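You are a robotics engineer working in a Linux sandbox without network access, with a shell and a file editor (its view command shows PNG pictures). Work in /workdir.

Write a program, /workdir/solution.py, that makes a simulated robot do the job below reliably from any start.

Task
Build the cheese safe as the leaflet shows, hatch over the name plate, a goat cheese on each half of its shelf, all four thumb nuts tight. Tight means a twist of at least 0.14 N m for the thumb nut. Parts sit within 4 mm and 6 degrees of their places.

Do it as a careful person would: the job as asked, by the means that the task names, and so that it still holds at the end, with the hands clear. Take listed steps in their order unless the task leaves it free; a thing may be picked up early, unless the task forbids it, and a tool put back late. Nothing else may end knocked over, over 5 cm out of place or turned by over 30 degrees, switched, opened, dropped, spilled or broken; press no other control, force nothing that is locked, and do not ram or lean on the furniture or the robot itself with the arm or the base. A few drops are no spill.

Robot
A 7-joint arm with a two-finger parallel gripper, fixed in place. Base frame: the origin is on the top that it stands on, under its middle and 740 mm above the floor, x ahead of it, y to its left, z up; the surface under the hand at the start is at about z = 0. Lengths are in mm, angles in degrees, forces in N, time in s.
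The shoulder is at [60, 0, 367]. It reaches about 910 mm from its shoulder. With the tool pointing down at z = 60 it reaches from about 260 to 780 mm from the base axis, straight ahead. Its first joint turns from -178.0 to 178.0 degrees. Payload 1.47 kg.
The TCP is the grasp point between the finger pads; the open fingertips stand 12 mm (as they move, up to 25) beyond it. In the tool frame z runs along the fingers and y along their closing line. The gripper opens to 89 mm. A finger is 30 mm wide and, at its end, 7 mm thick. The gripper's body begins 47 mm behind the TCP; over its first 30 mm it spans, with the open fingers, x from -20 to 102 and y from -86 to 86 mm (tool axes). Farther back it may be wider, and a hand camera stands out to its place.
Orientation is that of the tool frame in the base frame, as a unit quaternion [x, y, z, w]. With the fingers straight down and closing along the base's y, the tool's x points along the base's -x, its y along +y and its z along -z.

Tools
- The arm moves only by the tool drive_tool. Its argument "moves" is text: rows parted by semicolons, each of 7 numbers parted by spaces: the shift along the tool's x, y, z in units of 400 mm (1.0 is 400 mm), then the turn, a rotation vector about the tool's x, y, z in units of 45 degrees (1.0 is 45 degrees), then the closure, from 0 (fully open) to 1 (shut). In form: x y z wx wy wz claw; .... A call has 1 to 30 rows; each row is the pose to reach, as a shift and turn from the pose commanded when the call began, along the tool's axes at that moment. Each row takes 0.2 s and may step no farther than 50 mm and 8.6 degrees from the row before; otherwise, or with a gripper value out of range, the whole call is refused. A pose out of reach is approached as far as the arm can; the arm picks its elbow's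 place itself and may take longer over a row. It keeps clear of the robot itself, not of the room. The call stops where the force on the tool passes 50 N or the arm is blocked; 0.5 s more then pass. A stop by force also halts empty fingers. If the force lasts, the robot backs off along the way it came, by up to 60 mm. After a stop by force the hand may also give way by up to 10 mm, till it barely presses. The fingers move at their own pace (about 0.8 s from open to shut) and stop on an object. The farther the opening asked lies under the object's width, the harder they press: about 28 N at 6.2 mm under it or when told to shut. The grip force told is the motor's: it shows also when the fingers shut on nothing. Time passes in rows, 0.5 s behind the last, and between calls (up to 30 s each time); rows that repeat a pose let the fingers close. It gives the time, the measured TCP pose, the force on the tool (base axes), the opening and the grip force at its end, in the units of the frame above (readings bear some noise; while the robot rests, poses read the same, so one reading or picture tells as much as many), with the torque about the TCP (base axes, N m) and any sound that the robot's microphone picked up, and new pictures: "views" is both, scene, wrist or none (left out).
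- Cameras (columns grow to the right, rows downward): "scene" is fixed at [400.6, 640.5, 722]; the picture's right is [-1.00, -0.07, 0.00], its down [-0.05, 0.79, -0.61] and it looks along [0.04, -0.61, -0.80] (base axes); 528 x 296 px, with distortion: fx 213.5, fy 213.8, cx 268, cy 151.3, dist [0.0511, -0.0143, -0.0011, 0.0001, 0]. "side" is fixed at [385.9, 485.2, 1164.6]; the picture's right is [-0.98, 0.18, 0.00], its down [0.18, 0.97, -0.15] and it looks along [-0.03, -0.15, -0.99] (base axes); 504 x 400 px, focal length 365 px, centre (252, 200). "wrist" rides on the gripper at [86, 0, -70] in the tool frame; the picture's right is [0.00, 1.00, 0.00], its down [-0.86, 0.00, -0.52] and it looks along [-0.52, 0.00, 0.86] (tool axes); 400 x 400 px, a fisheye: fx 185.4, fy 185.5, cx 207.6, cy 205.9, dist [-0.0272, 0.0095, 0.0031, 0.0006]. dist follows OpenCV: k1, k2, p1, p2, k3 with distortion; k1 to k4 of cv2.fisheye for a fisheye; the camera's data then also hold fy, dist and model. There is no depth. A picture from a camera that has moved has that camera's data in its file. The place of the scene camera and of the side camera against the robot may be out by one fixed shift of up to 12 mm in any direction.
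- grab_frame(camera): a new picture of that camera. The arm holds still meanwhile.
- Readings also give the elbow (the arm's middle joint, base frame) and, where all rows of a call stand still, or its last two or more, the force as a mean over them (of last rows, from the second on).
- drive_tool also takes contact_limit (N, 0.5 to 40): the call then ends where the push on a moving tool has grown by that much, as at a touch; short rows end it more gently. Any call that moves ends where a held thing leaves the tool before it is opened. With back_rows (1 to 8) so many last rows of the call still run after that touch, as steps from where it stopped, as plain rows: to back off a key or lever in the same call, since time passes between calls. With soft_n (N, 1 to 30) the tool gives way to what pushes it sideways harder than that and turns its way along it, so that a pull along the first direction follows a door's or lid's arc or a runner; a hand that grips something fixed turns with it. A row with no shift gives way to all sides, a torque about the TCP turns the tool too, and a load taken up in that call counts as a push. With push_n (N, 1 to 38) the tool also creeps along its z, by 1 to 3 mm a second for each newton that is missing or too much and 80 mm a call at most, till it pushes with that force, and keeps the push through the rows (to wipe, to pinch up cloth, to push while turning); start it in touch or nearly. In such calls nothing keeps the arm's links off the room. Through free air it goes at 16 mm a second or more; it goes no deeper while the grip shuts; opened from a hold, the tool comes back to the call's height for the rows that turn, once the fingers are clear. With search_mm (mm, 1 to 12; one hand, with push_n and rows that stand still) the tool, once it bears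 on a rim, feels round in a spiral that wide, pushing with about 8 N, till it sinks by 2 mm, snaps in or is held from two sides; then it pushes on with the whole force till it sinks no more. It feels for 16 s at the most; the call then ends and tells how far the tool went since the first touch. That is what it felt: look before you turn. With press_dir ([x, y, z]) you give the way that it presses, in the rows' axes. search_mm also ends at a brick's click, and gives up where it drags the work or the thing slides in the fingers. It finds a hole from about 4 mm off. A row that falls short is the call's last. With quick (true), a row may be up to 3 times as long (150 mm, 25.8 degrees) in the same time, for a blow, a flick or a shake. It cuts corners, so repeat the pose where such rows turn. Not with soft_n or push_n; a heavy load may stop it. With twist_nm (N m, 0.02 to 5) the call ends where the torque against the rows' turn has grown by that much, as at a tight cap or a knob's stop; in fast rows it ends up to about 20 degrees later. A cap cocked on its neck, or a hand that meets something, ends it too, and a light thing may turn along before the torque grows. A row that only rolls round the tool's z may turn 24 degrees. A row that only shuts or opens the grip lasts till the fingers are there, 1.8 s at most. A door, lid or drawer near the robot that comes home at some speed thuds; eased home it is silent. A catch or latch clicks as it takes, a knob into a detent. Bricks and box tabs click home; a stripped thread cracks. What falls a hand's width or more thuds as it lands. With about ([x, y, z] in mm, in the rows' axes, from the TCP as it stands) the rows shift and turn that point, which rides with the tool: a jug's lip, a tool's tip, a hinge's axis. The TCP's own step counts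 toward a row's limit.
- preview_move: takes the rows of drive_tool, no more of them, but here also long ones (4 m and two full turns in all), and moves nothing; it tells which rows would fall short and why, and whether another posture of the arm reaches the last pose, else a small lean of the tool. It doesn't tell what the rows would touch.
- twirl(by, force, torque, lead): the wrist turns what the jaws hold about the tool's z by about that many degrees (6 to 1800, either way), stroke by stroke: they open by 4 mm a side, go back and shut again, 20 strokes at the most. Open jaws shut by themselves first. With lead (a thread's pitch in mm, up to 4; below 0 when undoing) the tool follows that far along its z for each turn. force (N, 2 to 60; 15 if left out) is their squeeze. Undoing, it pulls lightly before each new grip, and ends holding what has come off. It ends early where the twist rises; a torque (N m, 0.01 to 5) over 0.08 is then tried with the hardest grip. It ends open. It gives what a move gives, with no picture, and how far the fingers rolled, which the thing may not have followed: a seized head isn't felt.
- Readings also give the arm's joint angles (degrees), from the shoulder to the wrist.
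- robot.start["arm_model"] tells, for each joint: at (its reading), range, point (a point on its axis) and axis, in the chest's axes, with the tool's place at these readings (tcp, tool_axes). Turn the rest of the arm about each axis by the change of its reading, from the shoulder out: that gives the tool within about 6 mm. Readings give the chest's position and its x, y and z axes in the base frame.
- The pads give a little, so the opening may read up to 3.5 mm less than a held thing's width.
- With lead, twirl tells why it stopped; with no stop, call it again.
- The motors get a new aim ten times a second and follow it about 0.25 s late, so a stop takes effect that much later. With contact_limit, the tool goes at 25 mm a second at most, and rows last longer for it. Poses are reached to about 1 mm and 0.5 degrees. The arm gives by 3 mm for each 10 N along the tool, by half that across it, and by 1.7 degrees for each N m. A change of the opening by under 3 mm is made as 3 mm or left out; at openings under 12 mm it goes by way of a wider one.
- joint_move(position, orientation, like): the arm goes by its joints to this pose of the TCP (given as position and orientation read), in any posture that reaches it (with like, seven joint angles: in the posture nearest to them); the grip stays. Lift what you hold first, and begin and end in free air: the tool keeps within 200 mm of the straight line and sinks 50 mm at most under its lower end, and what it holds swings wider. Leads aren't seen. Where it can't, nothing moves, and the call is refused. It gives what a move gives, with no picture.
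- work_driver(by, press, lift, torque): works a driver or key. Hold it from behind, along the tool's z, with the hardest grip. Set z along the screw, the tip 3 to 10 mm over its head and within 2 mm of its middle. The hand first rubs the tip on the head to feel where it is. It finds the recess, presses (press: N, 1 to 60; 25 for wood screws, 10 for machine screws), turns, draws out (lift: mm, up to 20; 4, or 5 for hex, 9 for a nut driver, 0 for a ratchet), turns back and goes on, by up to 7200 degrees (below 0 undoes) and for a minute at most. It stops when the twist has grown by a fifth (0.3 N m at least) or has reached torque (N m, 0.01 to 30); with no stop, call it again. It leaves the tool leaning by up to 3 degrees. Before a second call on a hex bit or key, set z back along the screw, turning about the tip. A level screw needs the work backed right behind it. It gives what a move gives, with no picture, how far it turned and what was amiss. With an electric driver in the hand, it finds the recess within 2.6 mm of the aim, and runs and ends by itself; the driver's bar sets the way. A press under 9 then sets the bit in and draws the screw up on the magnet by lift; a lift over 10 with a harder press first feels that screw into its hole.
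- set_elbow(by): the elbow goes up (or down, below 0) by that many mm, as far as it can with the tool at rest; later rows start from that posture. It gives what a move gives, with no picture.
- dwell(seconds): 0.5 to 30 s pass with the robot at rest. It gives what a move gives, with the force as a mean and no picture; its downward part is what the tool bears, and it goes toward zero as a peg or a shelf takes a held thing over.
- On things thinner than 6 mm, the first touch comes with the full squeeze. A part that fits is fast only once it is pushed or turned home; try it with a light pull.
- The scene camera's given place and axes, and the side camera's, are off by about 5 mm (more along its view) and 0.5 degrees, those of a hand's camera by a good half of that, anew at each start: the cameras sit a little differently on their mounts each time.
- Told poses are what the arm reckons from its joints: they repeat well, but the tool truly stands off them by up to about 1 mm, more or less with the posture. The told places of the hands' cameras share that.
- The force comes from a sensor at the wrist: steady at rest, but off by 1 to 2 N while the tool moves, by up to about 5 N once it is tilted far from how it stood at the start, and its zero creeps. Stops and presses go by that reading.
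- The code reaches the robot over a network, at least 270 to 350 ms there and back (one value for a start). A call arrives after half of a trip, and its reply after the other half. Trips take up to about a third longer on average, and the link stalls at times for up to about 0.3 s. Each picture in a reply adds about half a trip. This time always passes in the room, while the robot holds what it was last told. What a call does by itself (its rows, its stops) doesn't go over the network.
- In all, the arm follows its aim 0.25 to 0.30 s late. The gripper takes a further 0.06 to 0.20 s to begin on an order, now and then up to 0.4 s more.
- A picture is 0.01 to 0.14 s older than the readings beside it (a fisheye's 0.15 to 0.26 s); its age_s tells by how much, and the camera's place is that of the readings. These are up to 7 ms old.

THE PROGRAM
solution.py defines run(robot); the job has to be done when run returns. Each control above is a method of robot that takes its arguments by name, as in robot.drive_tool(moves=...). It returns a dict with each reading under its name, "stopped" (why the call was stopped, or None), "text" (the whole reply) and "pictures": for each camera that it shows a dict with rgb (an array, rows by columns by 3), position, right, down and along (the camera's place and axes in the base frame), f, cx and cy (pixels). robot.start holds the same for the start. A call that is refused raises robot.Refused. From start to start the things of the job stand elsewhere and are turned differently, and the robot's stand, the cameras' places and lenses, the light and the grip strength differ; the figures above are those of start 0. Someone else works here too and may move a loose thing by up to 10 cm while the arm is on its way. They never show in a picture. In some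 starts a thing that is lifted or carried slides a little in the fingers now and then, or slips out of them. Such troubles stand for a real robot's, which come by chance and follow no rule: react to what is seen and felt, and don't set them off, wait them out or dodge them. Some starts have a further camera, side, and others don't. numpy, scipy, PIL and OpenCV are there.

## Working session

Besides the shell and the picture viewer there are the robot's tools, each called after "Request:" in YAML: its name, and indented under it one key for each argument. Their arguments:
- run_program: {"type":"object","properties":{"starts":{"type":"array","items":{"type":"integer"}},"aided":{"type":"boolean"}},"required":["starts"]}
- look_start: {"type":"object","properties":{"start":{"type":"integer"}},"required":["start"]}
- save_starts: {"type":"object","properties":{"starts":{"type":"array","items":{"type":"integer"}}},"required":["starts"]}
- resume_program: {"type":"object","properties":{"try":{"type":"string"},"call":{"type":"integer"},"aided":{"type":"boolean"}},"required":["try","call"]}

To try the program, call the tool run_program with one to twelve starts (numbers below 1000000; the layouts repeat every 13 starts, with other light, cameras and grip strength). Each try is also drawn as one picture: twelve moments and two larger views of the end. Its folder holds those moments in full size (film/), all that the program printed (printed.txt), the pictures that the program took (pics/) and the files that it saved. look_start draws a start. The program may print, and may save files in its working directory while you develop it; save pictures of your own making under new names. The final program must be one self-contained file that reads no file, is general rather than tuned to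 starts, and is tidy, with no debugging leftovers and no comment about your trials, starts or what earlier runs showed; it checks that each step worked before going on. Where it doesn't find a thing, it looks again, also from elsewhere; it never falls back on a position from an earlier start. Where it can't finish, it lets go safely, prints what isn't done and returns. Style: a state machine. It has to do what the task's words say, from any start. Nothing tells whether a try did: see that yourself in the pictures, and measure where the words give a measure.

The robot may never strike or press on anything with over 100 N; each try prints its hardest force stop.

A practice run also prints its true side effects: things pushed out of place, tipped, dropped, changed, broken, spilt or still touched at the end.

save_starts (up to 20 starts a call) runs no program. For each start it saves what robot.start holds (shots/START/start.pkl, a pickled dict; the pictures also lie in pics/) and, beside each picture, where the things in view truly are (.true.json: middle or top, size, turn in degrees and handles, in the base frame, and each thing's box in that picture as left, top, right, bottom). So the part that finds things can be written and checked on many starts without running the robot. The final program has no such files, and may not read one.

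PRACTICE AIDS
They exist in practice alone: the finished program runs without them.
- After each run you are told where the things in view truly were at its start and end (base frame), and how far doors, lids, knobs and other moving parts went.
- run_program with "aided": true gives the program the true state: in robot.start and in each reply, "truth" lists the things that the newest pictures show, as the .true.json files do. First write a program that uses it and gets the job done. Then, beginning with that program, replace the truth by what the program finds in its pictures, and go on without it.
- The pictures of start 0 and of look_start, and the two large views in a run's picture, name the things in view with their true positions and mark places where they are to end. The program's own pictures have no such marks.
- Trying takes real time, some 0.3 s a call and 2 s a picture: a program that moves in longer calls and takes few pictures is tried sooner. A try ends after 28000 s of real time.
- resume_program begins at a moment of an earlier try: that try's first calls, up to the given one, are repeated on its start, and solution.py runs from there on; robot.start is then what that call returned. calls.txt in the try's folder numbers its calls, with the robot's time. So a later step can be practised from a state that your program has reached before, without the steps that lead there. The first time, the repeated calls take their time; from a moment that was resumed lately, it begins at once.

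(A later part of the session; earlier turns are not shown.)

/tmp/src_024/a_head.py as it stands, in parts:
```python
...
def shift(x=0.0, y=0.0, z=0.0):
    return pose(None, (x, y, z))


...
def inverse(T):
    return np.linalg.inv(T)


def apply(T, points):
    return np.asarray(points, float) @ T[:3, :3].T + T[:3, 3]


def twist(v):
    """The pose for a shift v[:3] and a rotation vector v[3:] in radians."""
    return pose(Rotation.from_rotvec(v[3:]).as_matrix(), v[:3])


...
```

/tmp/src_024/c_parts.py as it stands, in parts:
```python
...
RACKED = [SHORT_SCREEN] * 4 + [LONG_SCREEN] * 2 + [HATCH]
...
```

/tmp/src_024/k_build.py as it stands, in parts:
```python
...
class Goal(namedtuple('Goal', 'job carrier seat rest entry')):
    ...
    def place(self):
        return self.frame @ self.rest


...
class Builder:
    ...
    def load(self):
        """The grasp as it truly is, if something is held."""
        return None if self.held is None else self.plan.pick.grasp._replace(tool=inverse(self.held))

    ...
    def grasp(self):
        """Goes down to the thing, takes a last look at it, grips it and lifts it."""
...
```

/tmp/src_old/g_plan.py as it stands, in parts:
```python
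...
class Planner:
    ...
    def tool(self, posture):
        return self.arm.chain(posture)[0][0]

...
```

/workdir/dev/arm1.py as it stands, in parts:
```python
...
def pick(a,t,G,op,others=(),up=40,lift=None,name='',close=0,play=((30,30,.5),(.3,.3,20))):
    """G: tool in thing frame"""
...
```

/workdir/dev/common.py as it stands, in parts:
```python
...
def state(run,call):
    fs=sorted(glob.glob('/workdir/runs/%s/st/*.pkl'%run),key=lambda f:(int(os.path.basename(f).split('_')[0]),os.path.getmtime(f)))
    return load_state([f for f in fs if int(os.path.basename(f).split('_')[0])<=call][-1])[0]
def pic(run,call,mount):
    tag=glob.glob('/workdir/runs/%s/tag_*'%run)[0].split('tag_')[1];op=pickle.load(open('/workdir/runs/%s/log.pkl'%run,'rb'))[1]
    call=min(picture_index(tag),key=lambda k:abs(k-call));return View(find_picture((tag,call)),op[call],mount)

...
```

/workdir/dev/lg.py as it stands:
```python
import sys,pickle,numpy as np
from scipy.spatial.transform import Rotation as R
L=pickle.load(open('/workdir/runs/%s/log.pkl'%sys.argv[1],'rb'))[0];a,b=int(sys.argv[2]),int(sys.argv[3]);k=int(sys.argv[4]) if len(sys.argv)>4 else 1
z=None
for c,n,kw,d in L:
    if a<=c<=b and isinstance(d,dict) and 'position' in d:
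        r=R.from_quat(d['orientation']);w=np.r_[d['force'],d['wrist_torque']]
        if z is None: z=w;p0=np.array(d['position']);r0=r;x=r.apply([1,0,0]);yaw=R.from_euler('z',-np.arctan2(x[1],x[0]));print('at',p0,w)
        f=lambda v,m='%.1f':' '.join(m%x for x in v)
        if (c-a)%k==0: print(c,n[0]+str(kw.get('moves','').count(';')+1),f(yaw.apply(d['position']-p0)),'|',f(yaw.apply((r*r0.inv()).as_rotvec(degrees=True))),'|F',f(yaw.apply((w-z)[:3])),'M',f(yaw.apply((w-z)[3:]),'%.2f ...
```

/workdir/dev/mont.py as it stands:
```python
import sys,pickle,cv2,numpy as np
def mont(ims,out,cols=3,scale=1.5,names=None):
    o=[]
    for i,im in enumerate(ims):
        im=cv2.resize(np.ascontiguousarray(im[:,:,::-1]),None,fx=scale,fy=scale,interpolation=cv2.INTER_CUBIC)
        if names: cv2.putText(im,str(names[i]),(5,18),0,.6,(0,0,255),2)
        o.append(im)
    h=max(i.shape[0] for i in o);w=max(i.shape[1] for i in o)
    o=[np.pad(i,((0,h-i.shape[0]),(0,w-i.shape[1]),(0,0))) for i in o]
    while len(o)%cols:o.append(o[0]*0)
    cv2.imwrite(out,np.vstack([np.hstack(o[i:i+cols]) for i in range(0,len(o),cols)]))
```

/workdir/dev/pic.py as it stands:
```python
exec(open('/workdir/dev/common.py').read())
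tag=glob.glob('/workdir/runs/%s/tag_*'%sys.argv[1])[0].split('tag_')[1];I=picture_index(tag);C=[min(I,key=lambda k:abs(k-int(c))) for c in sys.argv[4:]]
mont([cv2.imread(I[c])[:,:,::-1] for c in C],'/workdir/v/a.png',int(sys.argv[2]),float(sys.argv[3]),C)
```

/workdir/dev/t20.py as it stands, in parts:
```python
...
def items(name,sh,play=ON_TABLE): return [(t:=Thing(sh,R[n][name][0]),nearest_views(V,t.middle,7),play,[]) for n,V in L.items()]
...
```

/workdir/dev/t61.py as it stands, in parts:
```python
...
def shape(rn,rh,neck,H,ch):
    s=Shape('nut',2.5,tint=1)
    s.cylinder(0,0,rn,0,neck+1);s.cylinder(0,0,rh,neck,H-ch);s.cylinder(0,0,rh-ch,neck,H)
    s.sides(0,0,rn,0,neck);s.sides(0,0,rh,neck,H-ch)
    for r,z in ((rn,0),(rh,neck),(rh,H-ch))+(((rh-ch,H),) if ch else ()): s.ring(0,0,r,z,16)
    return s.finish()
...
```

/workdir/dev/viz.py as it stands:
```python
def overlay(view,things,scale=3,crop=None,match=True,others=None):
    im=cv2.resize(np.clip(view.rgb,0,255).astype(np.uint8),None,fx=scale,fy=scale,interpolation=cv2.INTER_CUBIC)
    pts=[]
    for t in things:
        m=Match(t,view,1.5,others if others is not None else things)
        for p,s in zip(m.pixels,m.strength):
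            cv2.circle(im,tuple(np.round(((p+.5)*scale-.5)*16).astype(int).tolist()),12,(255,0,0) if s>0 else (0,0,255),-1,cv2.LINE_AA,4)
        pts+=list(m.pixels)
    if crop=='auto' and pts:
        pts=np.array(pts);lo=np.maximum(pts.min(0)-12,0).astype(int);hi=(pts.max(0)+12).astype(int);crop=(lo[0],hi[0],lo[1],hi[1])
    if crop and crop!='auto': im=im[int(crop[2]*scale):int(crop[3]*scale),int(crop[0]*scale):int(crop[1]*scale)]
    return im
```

```bash
cd /workdir; g(){ grep -v "^[A-Z]* call\|rest True\|carrier\|last look\|facing\|leads\|fixture\|refind" runs/024_start$1/trace.txt | sed 's/^ *//; s/\(in hand.*) [0-9.]*\) (.*/\1/' | cut -c1-125; }; g 54 | sed -n '/upper/,$p' | head -36; echo; g 56 | sed -n '/plan post/,$p' | grep -v "in hand" | head -50
```

```text
[907] plan short screen upper left screen cost 0.3 (0 0 71 180 0 0) (492 -81 99)
[914] grip 8.1 27.7 (0 -0.2 -0.3 0 -0.02 -0.01)
[919] in hand 0.74 (-1.93 -0.28 2.9 -0.19 0.96 -0.21) 8.1
[921] in hand 0.77 (-3.8 -0.49 7.89 -0.54 1.86 -0.17) 8.1
[924] in hand 0.8 (-4.01 -0.28 8.05 -0.45 1.8 -0.3) 8.1
[926] in hand 0.81 (-3.34 -0.41 6.36 -0.5 1.44 -0.29) 8.1
insert: the arm fell short
recover: the arm fell short
[996] in hand 0.72 (-4.35 -0.27 7.28 -0.22 3.35 -0.28) 8.1
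[998] in hand 0.76 (-3.78 -0.27 5.41 -0.37 2.99 -0.35) 8.1
insert: the arm fell short
recover: the arm fell short
[1039] in hand 0.67 (-3.77 -0.14 4.84 -0.09 4.32 -0.28) 8.1
[1041] in hand 0.66 (-3.96 -0.07 5.06 -0.12 4.47 -0.45) 8.1
[1073] stopped drive_tool stopped in row 3: the force on the tool changed by as much as was asked; the commanded pose now lie
insert: stopped in row 3: the force on the tool changed by as much as was asked; the commanded pose now lies on the row's lin
[1078] in hand 0.61 (-5.91 0.02 7.72 -0.41 5.26 -0.56) 8.1
[1080] in hand 0.63 (-5.35 0.08 7.42 -0.51 4.22 -0.62) 8.1
[1119] stopped drive_tool stopped in row 3: the force on the tool changed by as much as was asked; the commanded pose now lie
insert: stopped in row 3: the force on the tool changed by as much as was asked; the commanded pose now lies on the row's lin
[1125] in hand 0.31 (-3.54 -0.26 12.06 -1.45 7.93 -1.25) 8.1
[1127] in hand 0.43 (-1.71 -0.36 12.6 -1.53 10.8 -1.13) 8.1
[1130] in hand 0.31 (-1.84 0.06 12.3 -3.02 10.35 -1.41) 8.1
[1132] in hand 0.48 (-0.01 -0.13 13.44 -2.88 13.58 -0.96) 8.1
[1227] seat False height 12.9 (8.02 0 0.04 -0.6 0.13 -1.19) (-0.6 0.5 2.9)
insert: the short screen does not go in

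[131] plan post back right post cost 5.5 (0 0 135 173.87 -0 -46.59) (361 146 20)
[141] grip 30 26.6 (-0.4 -0.4 0.1 0.02 0.05 0.01)
[173] seat True height 1.0 (2.96 -0.48 -0.21 0.44 -1.48 0.38) (-0.7 -0 4.1)
[177] placed post 0.87 (-0.38 0.52 -0.5 0.31 -0.08 0.35)
[182] plan post front left post cost 2.3 (0 0 135 0 170 0) (555 247 19)
[189] grip 30 25.9 (0.1 0 0.1 0.01 0.02 0)
[208] stopped drive_tool stopped in row 5: the force on the tool changed by as much as was asked; the commanded pose now lies
insert: stopped in row 5: the force on the tool changed by as much as was asked; the commanded pose now lies on the row's lin
[239] seat True height 0.6 (0.55 -0.93 -0.31 0.03 0.09 0.01) (1.7 0.9 3.4)
[243] placed post 0.84 (-0.39 -0.46 0.07 -0.21 0.17 -0.38)
[254] plan post front right post cost 3.8 (0 0 135 110.4 110.4 -29.58) (376 268 20)
[262] grip 30 25.6 (0 -0.1 -0.2 0.05 0.03 -0.02)
[294] seat True height 0.3 (0.42 -0.7 0.39 -0.21 -0.3 0.13) (0.3 0 3.4)
[298] placed post 0.89 (-0.21 -0.04 -0.28 0.17 0.12 -0.03)
[303] plan post back left post cost 1.4 (0 0 135 127.28 -127.28 -0) (540 124 21)
[310] grip 30 26.2 (0.5 0 -0.1 0.01 -0.02 0.01)
[313] stopped joint_move the held thing left the tool; the commanded pose is now the measured one
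carry: the held thing left the tool; the commanded pose is now the measured one
[327] plan post None cost 2.0 (-17.67 -0 14.36 0 70 0) (480 -160 145)
[333] stopped drive_tool stopped in row 7: the force on the tool changed by as much as was asked; the commanded pose now lies
grasp: the fingers met something at the post
[343] plan post None cost 2.5 (-0 -17.67 14.36 -54.34 54.34 77.6) (480 -160 145)
[349] stopped drive_tool stopped in row 9: the force on the tool changed by as much as was asked; the commanded pose now lies
grasp: the fingers met something at the post
[359] plan post None cost 2.0 (-17.67 -0 14.36 0 70 0) (480 -160 145)
[366] grip 30 26.1 (-0.8 -1.1 -3.5 0.08 0.21 -0.15)
[370] stopped joint_move the held thing left the tool; the commanded pose is now the measured one
carry: the held thing left the tool; the commanded pose is now the measured one
[386] plan post None cost 4.4 (-34.6 0 22.5 127.28 -0 127.28) (460 -20 145)
[395] grip 30 25.7 (0 -0.1 0.6 -0.02 0.1 0)
[401] stopped drive_tool stopped in row 12: the force on the tool passed its limit at 79 N (the readings are from after the s
carry: stopped in row 12: the force on the tool passed its limit at 79 N (the readings are from after the stop); the commande
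[407] stopped drive_tool stopped in row 12: the force on the tool passed its limit at 61 N (the readings are from after the s
carry: stopped in row 12: the force on the tool passed its limit at 61 N (the readings are from after the stop); the commande
[413] stopped drive_tool stopped in row 12: the force on the tool passed its limit at 78 N (the readings are from after the s
carry: stopped in row 12: the force on the tool passed its limit at 78 N (the readings are from after the stop); the commande
[429] seat True height 0.4 (0.1 -0.07 -0 -0.01 0 -0.71) (-0.8 0 2.6)
no part of this step can be taken
skipped back left post
[439] plan short screen lower left screen cost 1.7 (10 0 76 180 0 0) (547 186 26)
[446] grip 8.1 26.2 (-0.1 -0.2 -0.3 0.03 -0.01 0)
[497] stopped drive_tool stopped in row 3: the force on the tool changed by as much as was asked; the commanded pose now lies
insert: stopped in row 3: the force on the tool changed by as much as was asked; the commanded pose now lies on the row's lin
[552] stopped drive_tool stopped in row 3: the force on the tool changed by as much as was asked; the commanded pose now lies
insert: stopped in row 3: the force on the tool changed by as much as was asked; the commanded pose now lies on the row's lin
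[602] stopped drive_tool stopped in row 3: the force on the tool changed by as much as was asked; the commanded pose now lies
insert: stopped in row 3: the force on the tool changed by as much as was asked; the commanded pose now lies on the row's lin
[664] stopped drive_tool stopped in row 2: the force on the tool changed by as much as was asked; the commanded pose now lies
insert: stopped in row 2: the force on the tool changed by as much as was asked; the commanded pose now lies on the row's lin
[715] seat True height -2.8 (-1 1.7 0.03 0.2 0.47 -1.88) (-2.8 1.1 8.2)
```

```bash
cd /workdir; python - <<'E'
import pickle
L=pickle.load(open('/workdir/runs/024_start54/log.pkl','rb'))[0]
for c,n,kw,d in L:
    if c in (919,921,924,926,996,1039,1078):
        print(c,n,[ {k:v for k,v in t.items() if k in('centre','turn','yaw','size','tilt')} for t in d.get('truth',[]) if 'short' in t['name'] and t['centre'][2]>100])
print([d for c,n,kw,d in L if c==919][0]['truth'][3])
E
python dev/lg.py 024_start54 927 995 | tail -42 | cut -c1-100; python dev/pic.py 024_start54 3 1 919 921 926 996 1039 1125
```

```text
919 grab_frame [{'centre': [493.0, -80.0, 253.0], 'size': [102.0, 8.0, 66.0], 'yaw': 45.0, 'tilt': 0}]
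921 grab_frame [{'centre': [491.0, -83.0, 210.0], 'size': [102.0, 8.0, 66.0], 'yaw': 45.0, 'tilt': 1}]
924 grab_frame [{'centre': [490.0, -83.0, 262.0], 'size': [102.0, 8.0, 66.0], 'yaw': 45.0, 'tilt': 2}]
926 grab_frame [{'centre': [490.0, -85.0, 216.0], 'size': [102.0, 8.0, 66.0], 'yaw': 45.0, 'tilt': 2}]
996 grab_frame [{'centre': [491.0, -83.0, 263.0], 'size': [102.0, 8.0, 66.0], 'yaw': 45.0, 'tilt': 2}]
1039 grab_frame [{'centre': [491.0, -83.0, 267.0], 'size': [102.0, 8.0, 66.0], 'yaw': 45.0, 'tilt': 12}]
1078 grab_frame [{'centre': [490.0, -84.0, 272.0], 'size': [102.0, 8.0, 66.0], 'yaw': 45.0, 'tilt': 26}]
{'name': 'grooved post', 'centre': [449.0, -127.0, 93.0], 'size': [30.0, 30.0, 145.0], 'yaw': 44.0, 'tilt': 0, 'foot_top_z': [20.0, 165.0]}
954 d1 6.3 0.3 -12.2 | -0.1 2.0 0.0 |F 0.3 0.1 0.2 M -0.01 0.05 0.00 8.1 
955 d1 5.4 -0.4 -12.4 | -0.0 1.1 0.0 |F 0.1 -0.0 0.4 M 0.00 0.03 0.00 8.1 
956 d1 4.0 -0.3 -14.0 | 0.3 0.7 0.0 |F 0.1 -0.0 0.3 M 0.01 0.02 0.00 8.1 
957 d1 4.0 -0.4 -13.8 | 0.1 -0.0 -0.0 |F -0.1 0.1 0.2 M -0.01 -0.01 0.00 8.1 
958 d1 4.0 -0.1 -15.7 | 0.1 -0.0 -0.0 |F -0.0 -0.3 0.6 M 0.03 -0.01 0.00 8.1 
959 d1 3.8 0.3 -15.9 | 0.1 -0.3 -0.0 |F 0.4 -0.8 3.8 M -0.02 -0.13 -0.03 8.1 
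960 d5 3.6 0.5 -16.0 | 0.2 -0.2 -0.0 |F 0.0 0.1 2.8 M 0.02 -0.04 0.02 8.1 
961 d5 3.8 0.3 -16.3 | 0.2 -0.2 0.5 |F -0.4 -0.4 2.9 M 0.06 -0.08 0.00 8.1 
962 d5 3.0 -0.1 -16.4 | 0.1 -0.2 -0.0 |F -0.1 0.0 1.9 M 0.03 -0.10 0.01 8.1 
963 d5 4.0 -0.2 -16.3 | 0.1 -0.2 -0.0 |F -0.1 0.2 2.8 M 0.01 -0.04 0.01 8.1 
964 d5 3.2 0.8 -16.6 | 0.1 -0.2 -0.0 |F -0.4 -0.1 1.8 M 0.02 -0.06 0.01 8.1 
965 d5 3.1 -0.4 -16.7 | 0.0 -0.3 0.5 |F -0.0 -0.1 2.6 M -0.04 -0.08 -0.02 8.1 
966 d5 4.5 0.5 -16.8 | 0.1 -0.1 -0.2 |F 0.1 -0.5 2.1 M 0.04 -0.11 0.00 8.1 
967 d5 4.6 0.1 -16.8 | 0.1 -0.2 0.3 |F -0.3 0.0 2.2 M -0.01 -0.06 0.00 8.1 
968 d5 4.0 1.1 -16.8 | 0.0 -0.3 -0.7 |F -0.1 -0.4 2.4 M -0.01 -0.11 -0.02 8.1 
969 d5 3.6 -0.5 -16.6 | 0.3 0.1 0.8 |F -0.1 -0.1 2.1 M 0.02 -0.05 -0.01 8.1 
970 d5 3.2 0.2 -16.9 | 0.2 0.0 -1.0 |F -0.1 -0.2 1.7 M -0.02 -0.05 -0.01 8.1 
971 d5 2.5 -0.9 -17.2 | 0.3 0.0 0.6 |F 0.1 0.3 1.2 M -0.01 -0.04 0.01 8.1 
972 d1 2.5 -0.5 -17.3 | 0.3 -0.1 0.5 |F -0.3 -0.6 5.6 M -0.01 -0.23 -0.02 8.1 
973 d5 2.5 -0.4 -17.4 | 0.3 0.0 0.5 |F -0.1 -0.4 4.0 M -0.01 -0.11 -0.03 8.1 
974 d5 2.8 -0.7 -17.6 | 0.2 -0.1 1.0 |F 0.3 -0.8 4.1 M -0.03 -0.13 -0.03 8.1 
975 d5 2.6 -0.5 -17.7 | 0.2 -0.1 1.0 |F -0.0 -0.7 3.9 M -0.06 -0.17 -0.03 8.1 
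976 d5 3.7 -0.2 -17.5 | 0.2 -0.1 1.0 |F -0.1 -0.6 3.7 M -0.06 -0.16 -0.03 8.1 
977 d5 2.0 0.1 -17.5 | 0.3 0.0 0.6 |F -0.6 -0.3 3.7 M 0.04 -0.11 0.00 8.1 
978 d5 2.4 -0.9 -18.0 | 0.2 0.1 1.1 |F -0.4 -0.1 2.9 M -0.01 -0.08 -0.01 8.1 
979 d5 3.5 -0.1 -18.0 | 0.2 -0.1 0.6 |F -0.3 -0.4 3.2 M 0.06 -0.08 0.00 8.1 
980 d5 3.5 -1.3 -18.3 | 0.2 -0.1 1.1 |F -0.2 -0.1 3.0 M 0.04 -0.11 0.00 8.1 
981 d5 3.3 0.2 -18.6 | 0.1 -0.0 -0.0 |F -0.2 -0.4 2.2 M 0.01 -0.08 -0.01 8.1 
982 d5 3.1 -1.1 -18.6 | 0.1 -0.1 1.6 |F -0.6 -0.1 2.4 M 0.08 -0.09 0.01 8.1 
983 d5 2.2 0.1 -18.7 | -0.0 -0.1 0.0 |F -0.1 0.1 2.2 M 0.04 -0.03 0.01 8.1 
984 d5 2.7 -1.4 -19.0 | -0.0 -0.1 1.9 |F -0.2 -0.5 2.6 M 0.01 -0.13 -0.01 8.1 
985 d5 4.0 0.5 -18.8 | -0.0 -0.1 0.3 |F -0.2 0.1 1.7 M 0.03 -0.03 0.00 8.1 
986 d5 3.7 -1.1 -18.8 | -0.0 -0.1 1.6 |F -0.6 -0.6 2.4 M 0.06 -0.11 -0.01 8.1 
987 d5 1.8 -0.6 -19.2 | -0.1 -0.1 0.6 |F 0.1 -0.5 1.6 M 0.06 -0.05 -0.01 8.1 
988 d5 3.8 -0.0 -19.1 | 0.0 -0.0 0.6 |F -0.7 0.4 1.4 M 0.00 0.06 0.01 8.1 
989 d3 -0.4 0.3 -25.1 | 0.2 0.3 0.8 |F -6.9 -2.2 10.4 M -0.05 -0.08 -0.09 8.1 
990 d1 -0.4 0.0 -26.0 | 0.4 0.3 1.0 |F -7.6 -1.8 10.4 M -0.06 -0.04 -0.07 8.1 
991 d8 1.2 -0.9 -24.1 | 0.4 0.9 1.1 |F -6.6 1.3 -0.7 M 0.16 0.43 0.09 8.1 
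992 d9 4.5 -0.4 35.9 | 0.1 0.1 0.7 |F -0.0 -0.1 0.5 M 0.02 0.01 -0.01 8.1 
993 d1 4.5 -0.4 35.6 | 0.0 -0.0 0.7 |F -0.0 -0.1 0.0 M 0.01 0.01 0.00 8.1 
994 d8 4.2 -0.5 43.1 | 0.1 0.1 0.7 |F 0.1 -0.4 0.1 M 0.06 0.01 0.00 8.1 
995 j1 -0.9 -0.6 46.2 | -0.3 0.4 0.2 |F 0.1 -0.4 0.0 M 0.06 0.04 0.00 8.1 
```

View /workdir/v/a.png

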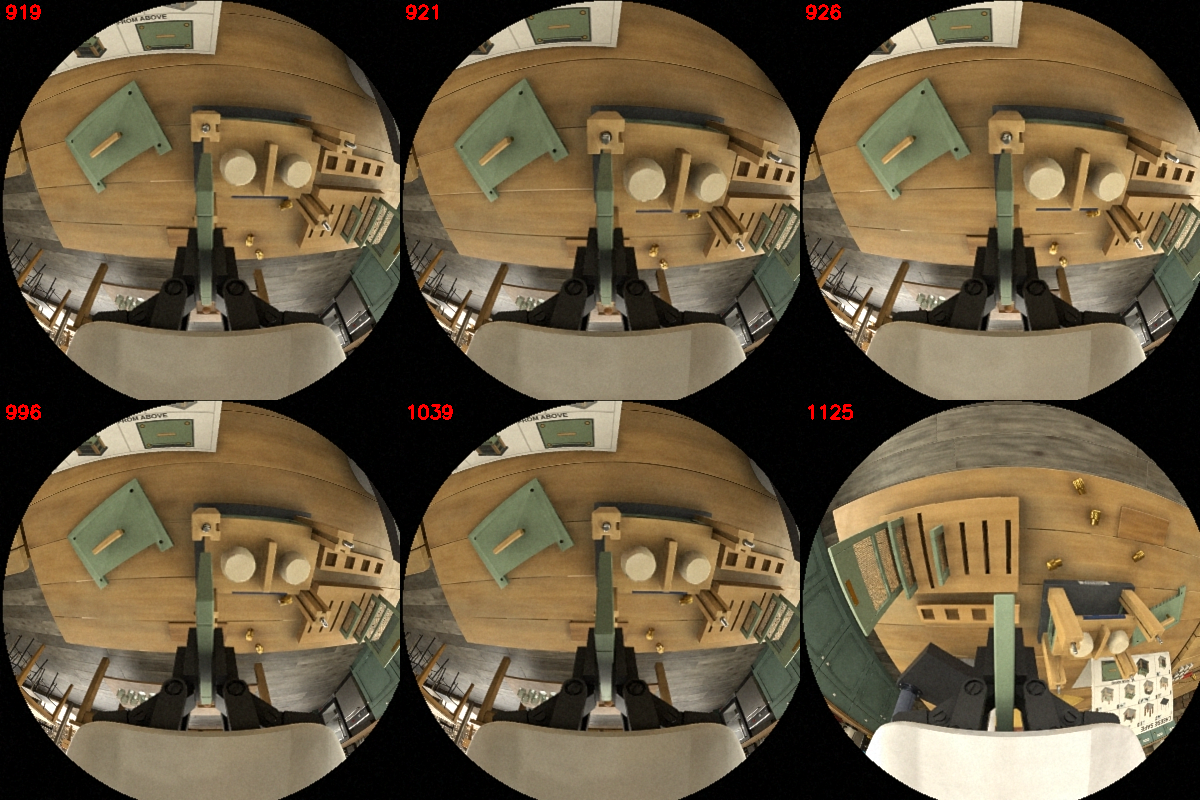

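```bash
cd /workdir; cat > dev/t69.py <<'E'
# in-hand truth against the grasp, at each CARRY look
exec(open('/workdir/dev/common.py').read())
import re
def carry_looks(run):
    L=pickle.load(open('/workdir/runs/%s/log.pkl'%run,'rb'))[0];D={c:d for c,n,kw,d in L}
    for l in open('/workdir/runs/%s/trace.txt'%run):
        m=re.match(r' *\[(\d+)\] in hand ([\d.]+) \(([^)]*)\)',l)
        if m: yield int(m[1]),float(m[2]),np.array(m[3].split(),float),D[int(m[1])]
if __name__=='__main__':
  for run in sys.argv[1:]:
    last=None;out=''
    for c,sc,v,d in carry_looks(run):
        b=state(run,c);sh=b.thing.shape
        if sh not in RACKED: continue
        view=pic(run,c,b.arm.mount);nom=view.tool@inverse(b.plan.pick.grasp.tool);mid=apply(nom,sh.middle)
        T=min(d['truth'],key=lambda t:np.linalg.norm(t['centre']-mid));e=(T['centre']-mid)@view.tool[:3,:3]
        est=(apply(view.tool@shift(z=14)@twist(np.r_[v[:3],np.radians(v[3:])])@shift(z=-14)@inverse(b.plan.pick.grasp.tool),sh.middle)-mid)@view.tool[:3,:3]
        if b.thing.shape.name+str(b.plan.pick.place[0,3])!=last: out+='\n'+sh.name[:5]+' '
        last=b.thing.shape.name+str(b.plan.pick.place[0,3])
        out+='[%d x%.0f/%.0f z%.0f/%.0f t%d/%.0f] '%(c,e[0],est[0],e[2],est[2],T['tilt'],v[4])
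    print(run,out)
E
python dev/t69.py 024_start54 024_start63 024_start59 024_start60 024_start56| cut -c1-330
```

```text
024_start54 
short [345 x1/-0 z0/-1 t0/0] [347 x1/2 z-1/1 t0/3] [396 x2/1 z1/-1 t4/4] [398 x1/3 z1/1 t1/7] [402 x2/1 z1/-1 t4/4] [404 x1/4 z1/2 t1/7] [409 x0/1 z1/-0 t3/4] [411 x-0/1 z-0/-0 t0/5] 
short [468 x1/-0 z1/-1 t0/0] [470 x1/2 z0/2 t1/3] [520 x1/1 z0/-1 t1/2] [522 x1/1 z1/-1 t1/1] 
short [590 x0/0 z1/-1 t0/-0] [592 x0/2 z1/2 t0/3] [646 x1/2 z1/2 t1/4] [649 x1/0 z1/1 t1/2] [651 x1/-1 z1/-1 t1/-1] 
long  [720 x0/-1 z0/4 t0/1] [722 x0/-1 z0/4 t2/1] 
short [919 x0/-2 z-1/3 t0/1] [921 x1/-3 z-0/8 t1/2] [924 x1/-3 z-0/8 t2/2] [926 x1/-3 z-0/6 t2/1] [996 x0/-3 z-2/7 t2/3] [998 x1/-3 z-2/5 t0/3] [1039 x-0/-2 z-6/5 t12/4] [1041 x-0/-2 z-7/5 t10/4] [1078 x1/-4 z-11/8 t26/5] [1080 x2/-4 z-10/7 t22/4] [1125 x-1/-0 z-17/12 t55/8] [1127 x-1/3 z-18/12 t51/11] [1130 x-1/2 z-17/12 t48/10
024_start63 
short [343 x-1/-0 z0/-0 t0/0] [345 x-2/-0 z0/-1 t0/0] 
short [413 x-1/-1 z-0/-1 t0/-1] [415 x-1/-1 z-0/-1 t1/-0] 
long  [486 x0/0 z1/-1 t1/-1] [488 x-0/0 z1/-2 t1/-1] 
short [718 x-0/-0 z0/-1 t0/-0] [720 x0/-0 z0/-2 t1/-0] 
short [779 x1/-1 z-0/2 t0/1] [781 x0/-0 z-0/1 t1/1] 
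long  [846 x-0/-1 z0/2 t0/0] [848 x0/-1 z0/2 t0/0] 
long  [905 x-1/-0 z1/0 t0/0] [907 x-0/-0 z1/1 t0/0] 
hatch [1031 x-0/0 z1/-1 t0/0] [1033 x-0/1 z0/-2 t0/0] 
024_start59 
short [503 x-1/-0 z-2/-1 t0/-0] [505 x-1/2 z-2/1 t1/2] 
short [577 x-0/-0 z-2/-1 t0/-1] [579 x-1/2 z-2/1 t1/2] 
long  [650 x0/0 z-2/-2 t0/-1] [652 x1/2 z-2/2 t1/2] 
024_start60 
short [328 x2/0 z-1/-1 t0/0] [330 x1/0 z-0/-1 t1/0] 
short [395 x-2/-1 z0/-1 t1/-0] [397 x-1/-2 z-0/0 t0/-0] 
long  [465 x1/0 z0/-1 t1/-0] [467 x1/0 z1/-2 t0/-1] 
024_start56 
short [451 x0/-2 z1/4 t1/1] [453 x-0/-2 z0/5 t1/1] [502 x0/-2 z1/4 t0/1] [504 x-0/-3 z1/7 t2/2] [507 x-0/-4 z0/11 t1/2] [509 x-0/-4 z1/11 t2/2] [557 x0/-3 z3/10 t0/3] [559 x0/-4 z3/10 t1/3] [608 x-2/-4 z2/10 t2/2] [610 x-1/-3 z2/9 t1/2] [669 x-0/-1 z1/8 t3/4] [671 x-1/-1 z2/5 t2/6] [673 x-1/-1 z2/4 t1/6] 
short [734 x-0/-1 z-0/1 t1/1] [736 x1/-0 z0/-1 t0/0] [798 x-1/0 z-1/-1 t2/2] [800 x-0/1 z-1/-1 t1/2] 
short [858 x-1/-3 z0/4 t0/1] [860 x-1/-2 z-0/3 t0/1] 
short [930 x0/-2 z1/4 t0/0] [932 x1/-0 z1/5 t0/3] [995 x0/-5 z-8/0 t11/-10] [998 x0/-7 z-8/3 t11/-10] [1001 x1/-6 z-8/3 t1/-9] [1003 x1/-5 z-5/5 t3/-6] [1049 x2/-3 z-4/7 t11/-1] [1051 x3/-3 z-4/7 t3/-0] [1053 x2/-2 z-4/9 t2/7] [1056 x2/-3 z-4/6 t5/4] [1058 x3/-4 z-4/6 t2/4] [1101 x3/-2 z-4/6 t1/7] [1103 x3/-2 z-4/6 t2/8] 
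```

```bash
cd /workdir; wc -l src/*.py; cat src/a_head.py src/c_parts.py
```

```text
   109 src/a_head.py
   143 src/b_shape.py
   160 src/c_parts.py
   346 src/d_vision.py
   172 src/e_find.py
   127 src/f_arm.py
   298 src/g_plan.py
   183 src/h_robot.py
   155 src/i_room.py
    78 src/j_seat.py
   539 src/k_build.py
  2310 total
"""Builds the cheese safe of the leaflet.

A state machine (class Builder) works through the leaflet's steps. Parts are found and measured by fitting edge
models to pictures of the wrist camera, moves are planned against those models, and joints are made by touch.
Lengths are in mm, angles in degrees, forces in N; a pose is a 4 x 4 matrix.
"""
import copy
import enum
import functools
import itertools
import math
from collections import Counter, namedtuple

import cv2
import numpy as np
from scipy import ndimage
from scipy.spatial import cKDTree
from scipy.spatial.transform import Rotation

X, Y, Z = np.eye(3)
LEVEL = np.eye(4)


class Trouble(Exception):
    """A step did not work as planned."""


# ---------------------------------------------------------------- poses

def unit(v):
    v = np.asarray(v, float)
    return v / np.maximum(np.linalg.norm(v, axis=-1, keepdims=True), 1e-12)


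def pose(rot=None, at=(0, 0, 0)):
    T = LEVEL.copy()
    if rot is not None:
        T[:3, :3] = rot
    T[:3, 3] = at
    return T


def shift(x=0.0, y=0.0, z=0.0):
    return pose(None, (x, y, z))


def turn(axis, degrees):
    return pose(Rotation.from_rotvec(np.asarray(axis, float) * math.radians(degrees)).as_matrix())


def flat(x, y, yaw, z=0.0):
    return shift(x, y, z) @ turn(Z, yaw)


def inverse(T):
    return np.linalg.inv(T)


def apply(T, points):
    return np.asarray(points, float) @ T[:3, :3].T + T[:3, 3]


def twist(v):
    """The pose for a shift v[:3] and a rotation vector v[3:] in radians."""
    return pose(Rotation.from_rotvec(v[3:]).as_matrix(), v[:3])


def untwist(T):
    return np.r_[T[:3, 3], Rotation.from_matrix(T[:3, :3]).as_rotvec()]


def apart(A, B):
    """Distance and angle between two poses."""
    v = untwist(inverse(A) @ B)
    return np.linalg.norm(v[:3]), math.degrees(np.linalg.norm(v[3:]))


def blend(A, B, share):
    return A @ twist(untwist(inverse(A) @ B) * share)


def bearing(v):
    return math.degrees(math.atan2(v[1], v[0]))


def angle(a, b):
    return math.degrees(math.acos(np.clip(unit(a) @ unit(b), -1, 1)))


def wrap(degrees, period=360.0):
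    return (degrees + period / 2) % period - period / 2


def levelled(T):
    """The pose turned about its origin, the short way, until its z axis points straight up."""
    axis = np.cross(T[:3, 2], Z)
    return pose(turn(unit(axis), angle(T[:3, 2], Z))[:3, :3] @ T[:3, :3], T[:3, 3])


def about(pivot, T):
    """The motion T, carried out about a pivot instead of the origin."""
    return shift(*pivot) @ T @ shift(*-np.asarray(pivot, float))


def downward(at, yaw, lean=0.0):
    """A tool pose with the fingers down, the camera on the side `yaw`, the fingertips swung to that side by `lean`."""
    return flat(at[0], at[1], yaw, at[2]) @ turn(X, 180) @ turn(Y, lean)


ROD_X, ROD_Y, ROD_TOP = 90.0, 62.0, 184.0
SOCKET_FLOOR, DECK = 20.0, 25.0
POST_HEIGHT, SCREEN_HEIGHT, HATCH_HEIGHT, SHELF_PLATE, ROOF_PLATE = 145.0, 66.0, 174.0, 8.0, 10.0
NUT_HEIGHT, NUT_RADIUS, PITCH = 28.0, 9.5, 1.0
LONG, SHORT, THICK = 78.6, 50.6, 3.9
SLOT_FLOOR, RACK_TOP, TRAY_TOP = 6.0, 28.0, 20.0
RACK_SLOTS, TRAY_SOCKETS = np.arange(-120.0, 121, 40), (-96.0, -32.0, 32.0, 96.0)
CORNERS = ((-1, -1), (1, -1), (1, 1), (-1, 1))


def base_shape():
    s, half = Shape('base', 6), 15.8
    s.box(-114, 114, -86, 86, 4, SOCKET_FLOOR)
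    s.box(half - ROD_X, ROD_X - half, -86, 86, 4, DECK)
    s.box(-114, 114, half - ROD_Y, ROD_Y - half, 4, DECK)
    s.prism(rectangle(-114, 114, -86, 86), 4, DECK)
    for side in (1, -1):
        s.box(side * 114, side * (ROD_X + half), -86, 86, 4, DECK)
        s.box(-114, 114, side * 86, side * (ROD_Y + half), 4, DECK)
    for a, b in CORNERS:
        x, y = a * ROD_X, b * ROD_Y
        s.loop(rectangle(x - half, x + half, y - half, y + half), DECK)
        s.loop(rectangle(x - half, x + half, y - half, y + half), SOCKET_FLOOR)
        s.cylinder(x, y, 2.75, SOCKET_FLOOR, ROD_TOP)
        s.sides(x, y, 2.75, 40, 160, 12)
        s.sides(x, y, 2.75, 172, 182, 3)
    s.paint('slate', border(107, 79, DECK), border(126, 98, DECK))
    return s.finish()


def post_shape():
    """The grooves are in the faces toward +x and +y."""
    s, h, w, d = Shape('post', 4), 15.0, 4.6, 10.5
    s.box(-h, d, -h, d, 0, POST_HEIGHT)
    for corner in ((-h, h, -h, -w), (-h, -w, -h, h), (w, h, w, h)):
        s.box(*corner, 0, POST_HEIGHT)
    outline = [(-h, -h), (h, -h), (h, -w), (d, -w), (d, w), (h, w), (h, h), (w, h), (w, d), (-w, d), (-w, h), (-h, h)]
    for z in (0, POST_HEIGHT):
        s.loop(outline, z)
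        s.ring(0, 0, 5.15, z, 12)
    for corner in outline:
        s.line((*corner, 0), (*corner, POST_HEIGHT), 10)
    s.mirrors.append(about((0, 0, POST_HEIGHT / 2), turn(unit(X + Y), 180)))
    s.telling = np.abs(s.tangents[:, 2]) < 0.5
    return s.finish()


def panel_shape(name, half, height):
    s = Shape(name, 5)
    s.box(-half, half, -THICK, THICK, 0, height)
    for a, b in CORNERS:
        s.line((a * half, b * THICK, 0), (a * half, b * THICK, height))
        s.line((-half, a * THICK, max(b, 0) * height), (half, a * THICK, max(b, 0) * height))
        s.line((a * half, -2.7, max(b, 0) * height), (a * half, 2.7, max(b, 0) * height), 1.3)
    s.mirrors.append(turn(Z, 180))
    return s.finish()


def shelf_shape():
    s, x, y, back, front = Shape('shelf', 6), 74.4, 46.4, 66.0, -57.0
    s.box(-94, 94, -y, y, 0, SHELF_PLATE)
    s.box(-x, x, front, back, 0, SHELF_PLATE)
    s.prism([(-x, front), (x, front), (x, -y), (94, -y), (94, y), (x, y), (x, back), (-x, back), (-x, y), (-94, y),
             (-94, -y), (-x, -y)], 0, SHELF_PLATE)
    s.box(-5.6, 5.6, -40, 40, 0, 33)
    s.prism(rectangle(-5.6, 5.6, -40, 40), SHELF_PLATE, 33)
    return s.finish()


def roof_shape():
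    s, x, y, ear, notch = Shape('roof', 6), 109.3, 81.2, 80.4, -57.0
    s.box(-x, x, notch, y, 0, ROOF_PLATE)
    for side in (1, -1):
        s.box(side * ear, side * x, -y, y, 0, ROOF_PLATE)
    for a, b in CORNERS:
        s.ring(a * ROD_X, b * ROD_Y, 3.6, ROOF_PLATE, 10)
    s.prism([(-x, -y), (-ear, -y), (-ear, notch), (ear, notch), (ear, -y), (x, -y), (x, y), (-x, y)], 0, ROOF_PLATE)
    s.box(-38.5, 38.5, -6.6, 6.6, 31.5, 43)
    s.prism(rectangle(-38.5, 38.5, -6.6, 6.6), 31.5, 43)
    s.paint('green', border(100, 50, ROOF_PLATE))
    return s.finish()


def nut_shape():
    s, neck, rim = Shape('nut', 2.5, 'brassy'), 11.5, NUT_HEIGHT - 1
    for radius, z0, z1 in ((7.8, 0, neck + 1), (NUT_RADIUS, neck, rim), (NUT_RADIUS - 1, neck, NUT_HEIGHT)):
        s.cylinder(0, 0, radius, z0, z1)
    s.sides(0, 0, 7.8, 0, neck)
    s.sides(0, 0, NUT_RADIUS, neck, rim)
    for radius, z in ((7.8, 0), (NUT_RADIUS, neck), (NUT_RADIUS, rim), (NUT_RADIUS - 1, NUT_HEIGHT)):
        s.ring(0, 0, radius, z, 16)
    s.mirrors = [turn(Z, a) for a in range(0, 360, 30)]
    return s.finish()


def cheese_shape():
    s = Shape('cheese', 4, 'pale')
    s.cylinder(0, 0, 25, 5, 25)
    s.cylinder(0, 0, 21, 0, 30)
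    s.sides(0, 0, 25, 5, 25)
    for radius, z in ((21, 30), (25, 25), (25, 5)):
        s.ring(0, 0, radius, z, 28)
    s.mirrors = [turn(Z, a) for a in range(0, 360, 30)]
    return s.finish()


def block_shape(name, x, y, height, step=8, colour='wood'):
    s = Shape(name, step)
    s.paint(colour, border(x - 8, y - 8, height))
    s.box(-x, x, -y, y, 0, height)
    s.prism(rectangle(-x, x, -y, y), 0, height)
    return s.finish()


def tray_shape():
    s, half = Shape('tray', 5), 15.7
    s.box(-122, 122, -27, 27, 0, SLOT_FLOOR)
    s.prism(rectangle(-122, 122, -27, 27), 0, TRAY_TOP)
    for side in (1, -1):
        s.box(-122, 122, side * half, side * 27, 0, TRAY_TOP)
    for x in TRAY_SOCKETS:
        s.loop(rectangle(x - half, x + half, -half, half), TRAY_TOP)
    walls = [-122] + [x + side * half for x in TRAY_SOCKETS for side in (-1, 1)] + [122]
    for x0, x1 in zip(walls[::2], walls[1::2]):
        s.box(x0, x1, -27, 27, 0, TRAY_TOP)
    return s.finish()


def rack_shape(filled):
    """The block whose slots hold the panels across its x axis, with or without their top edges."""
    s = block_shape('rack', 138, 92, RACK_TOP)
    for x, panel in zip(RACK_SLOTS, RACKED if filled else ()):
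        s.loop(rectangle(x - THICK, x + THICK, panel.low[0], panel.high[0]), SLOT_FLOOR + panel.high[2], 8)
    return s


def leaflet_shape():
    """A card that faces -y, with the prop behind it; it stands as LEANING_BACK has it."""
    s, x, top = Shape('leaflet', 15), 211.0, 302.0
    s.box(-x, x, 0.5, 6, 0, top)
    s.box(-170, 170, 6, 170, 0, 200)
    corners = [(-x, 0, 0), (x, 0, 0), (x, 0, top), (-x, 0, top)]
    for a, b in zip(corners, corners[1:] + corners[:1]):
        s.line(a, b)
    s.paint('paper', [(u, 0, z) for z in (12, 150, 290) for u in np.linspace(12 - x, x - 12, 7)],
            [(u, 0, z) for z in (12, 150, 290) for u in (-x - 15, x + 15)]
            + [(u, y, z) for y, z in ((-18, -16), (0, 330)) for u in (-150, 0, 150)])
    return s.finish()


BASE, POST, SHELF, ROOF, NUT, CHEESE = base_shape(), post_shape(), shelf_shape(), roof_shape(), nut_shape(), cheese_shape()
LONG_SCREEN, SHORT_SCREEN = panel_shape('long screen', LONG, SCREEN_HEIGHT), panel_shape('short screen', SHORT, SCREEN_HEIGHT)
HATCH = panel_shape('hatch', LONG, HATCH_HEIGHT)
RACKED = [SHORT_SCREEN] * 4 + [LONG_SCREEN] * 2 + [HATCH]
PLAIN_POST = block_shape('post', 15, 15, POST_HEIGHT, 5)
TRAY, BOARD, LEAFLET = tray_shape(), block_shape('board', 75, 31, 8, colour='board'), leaflet_shape()
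RACK, FULL_RACK = rack_shape(False), rack_shape(True)
LEANING_BACK = shift(z=5.4) @ turn(X, -30)
```

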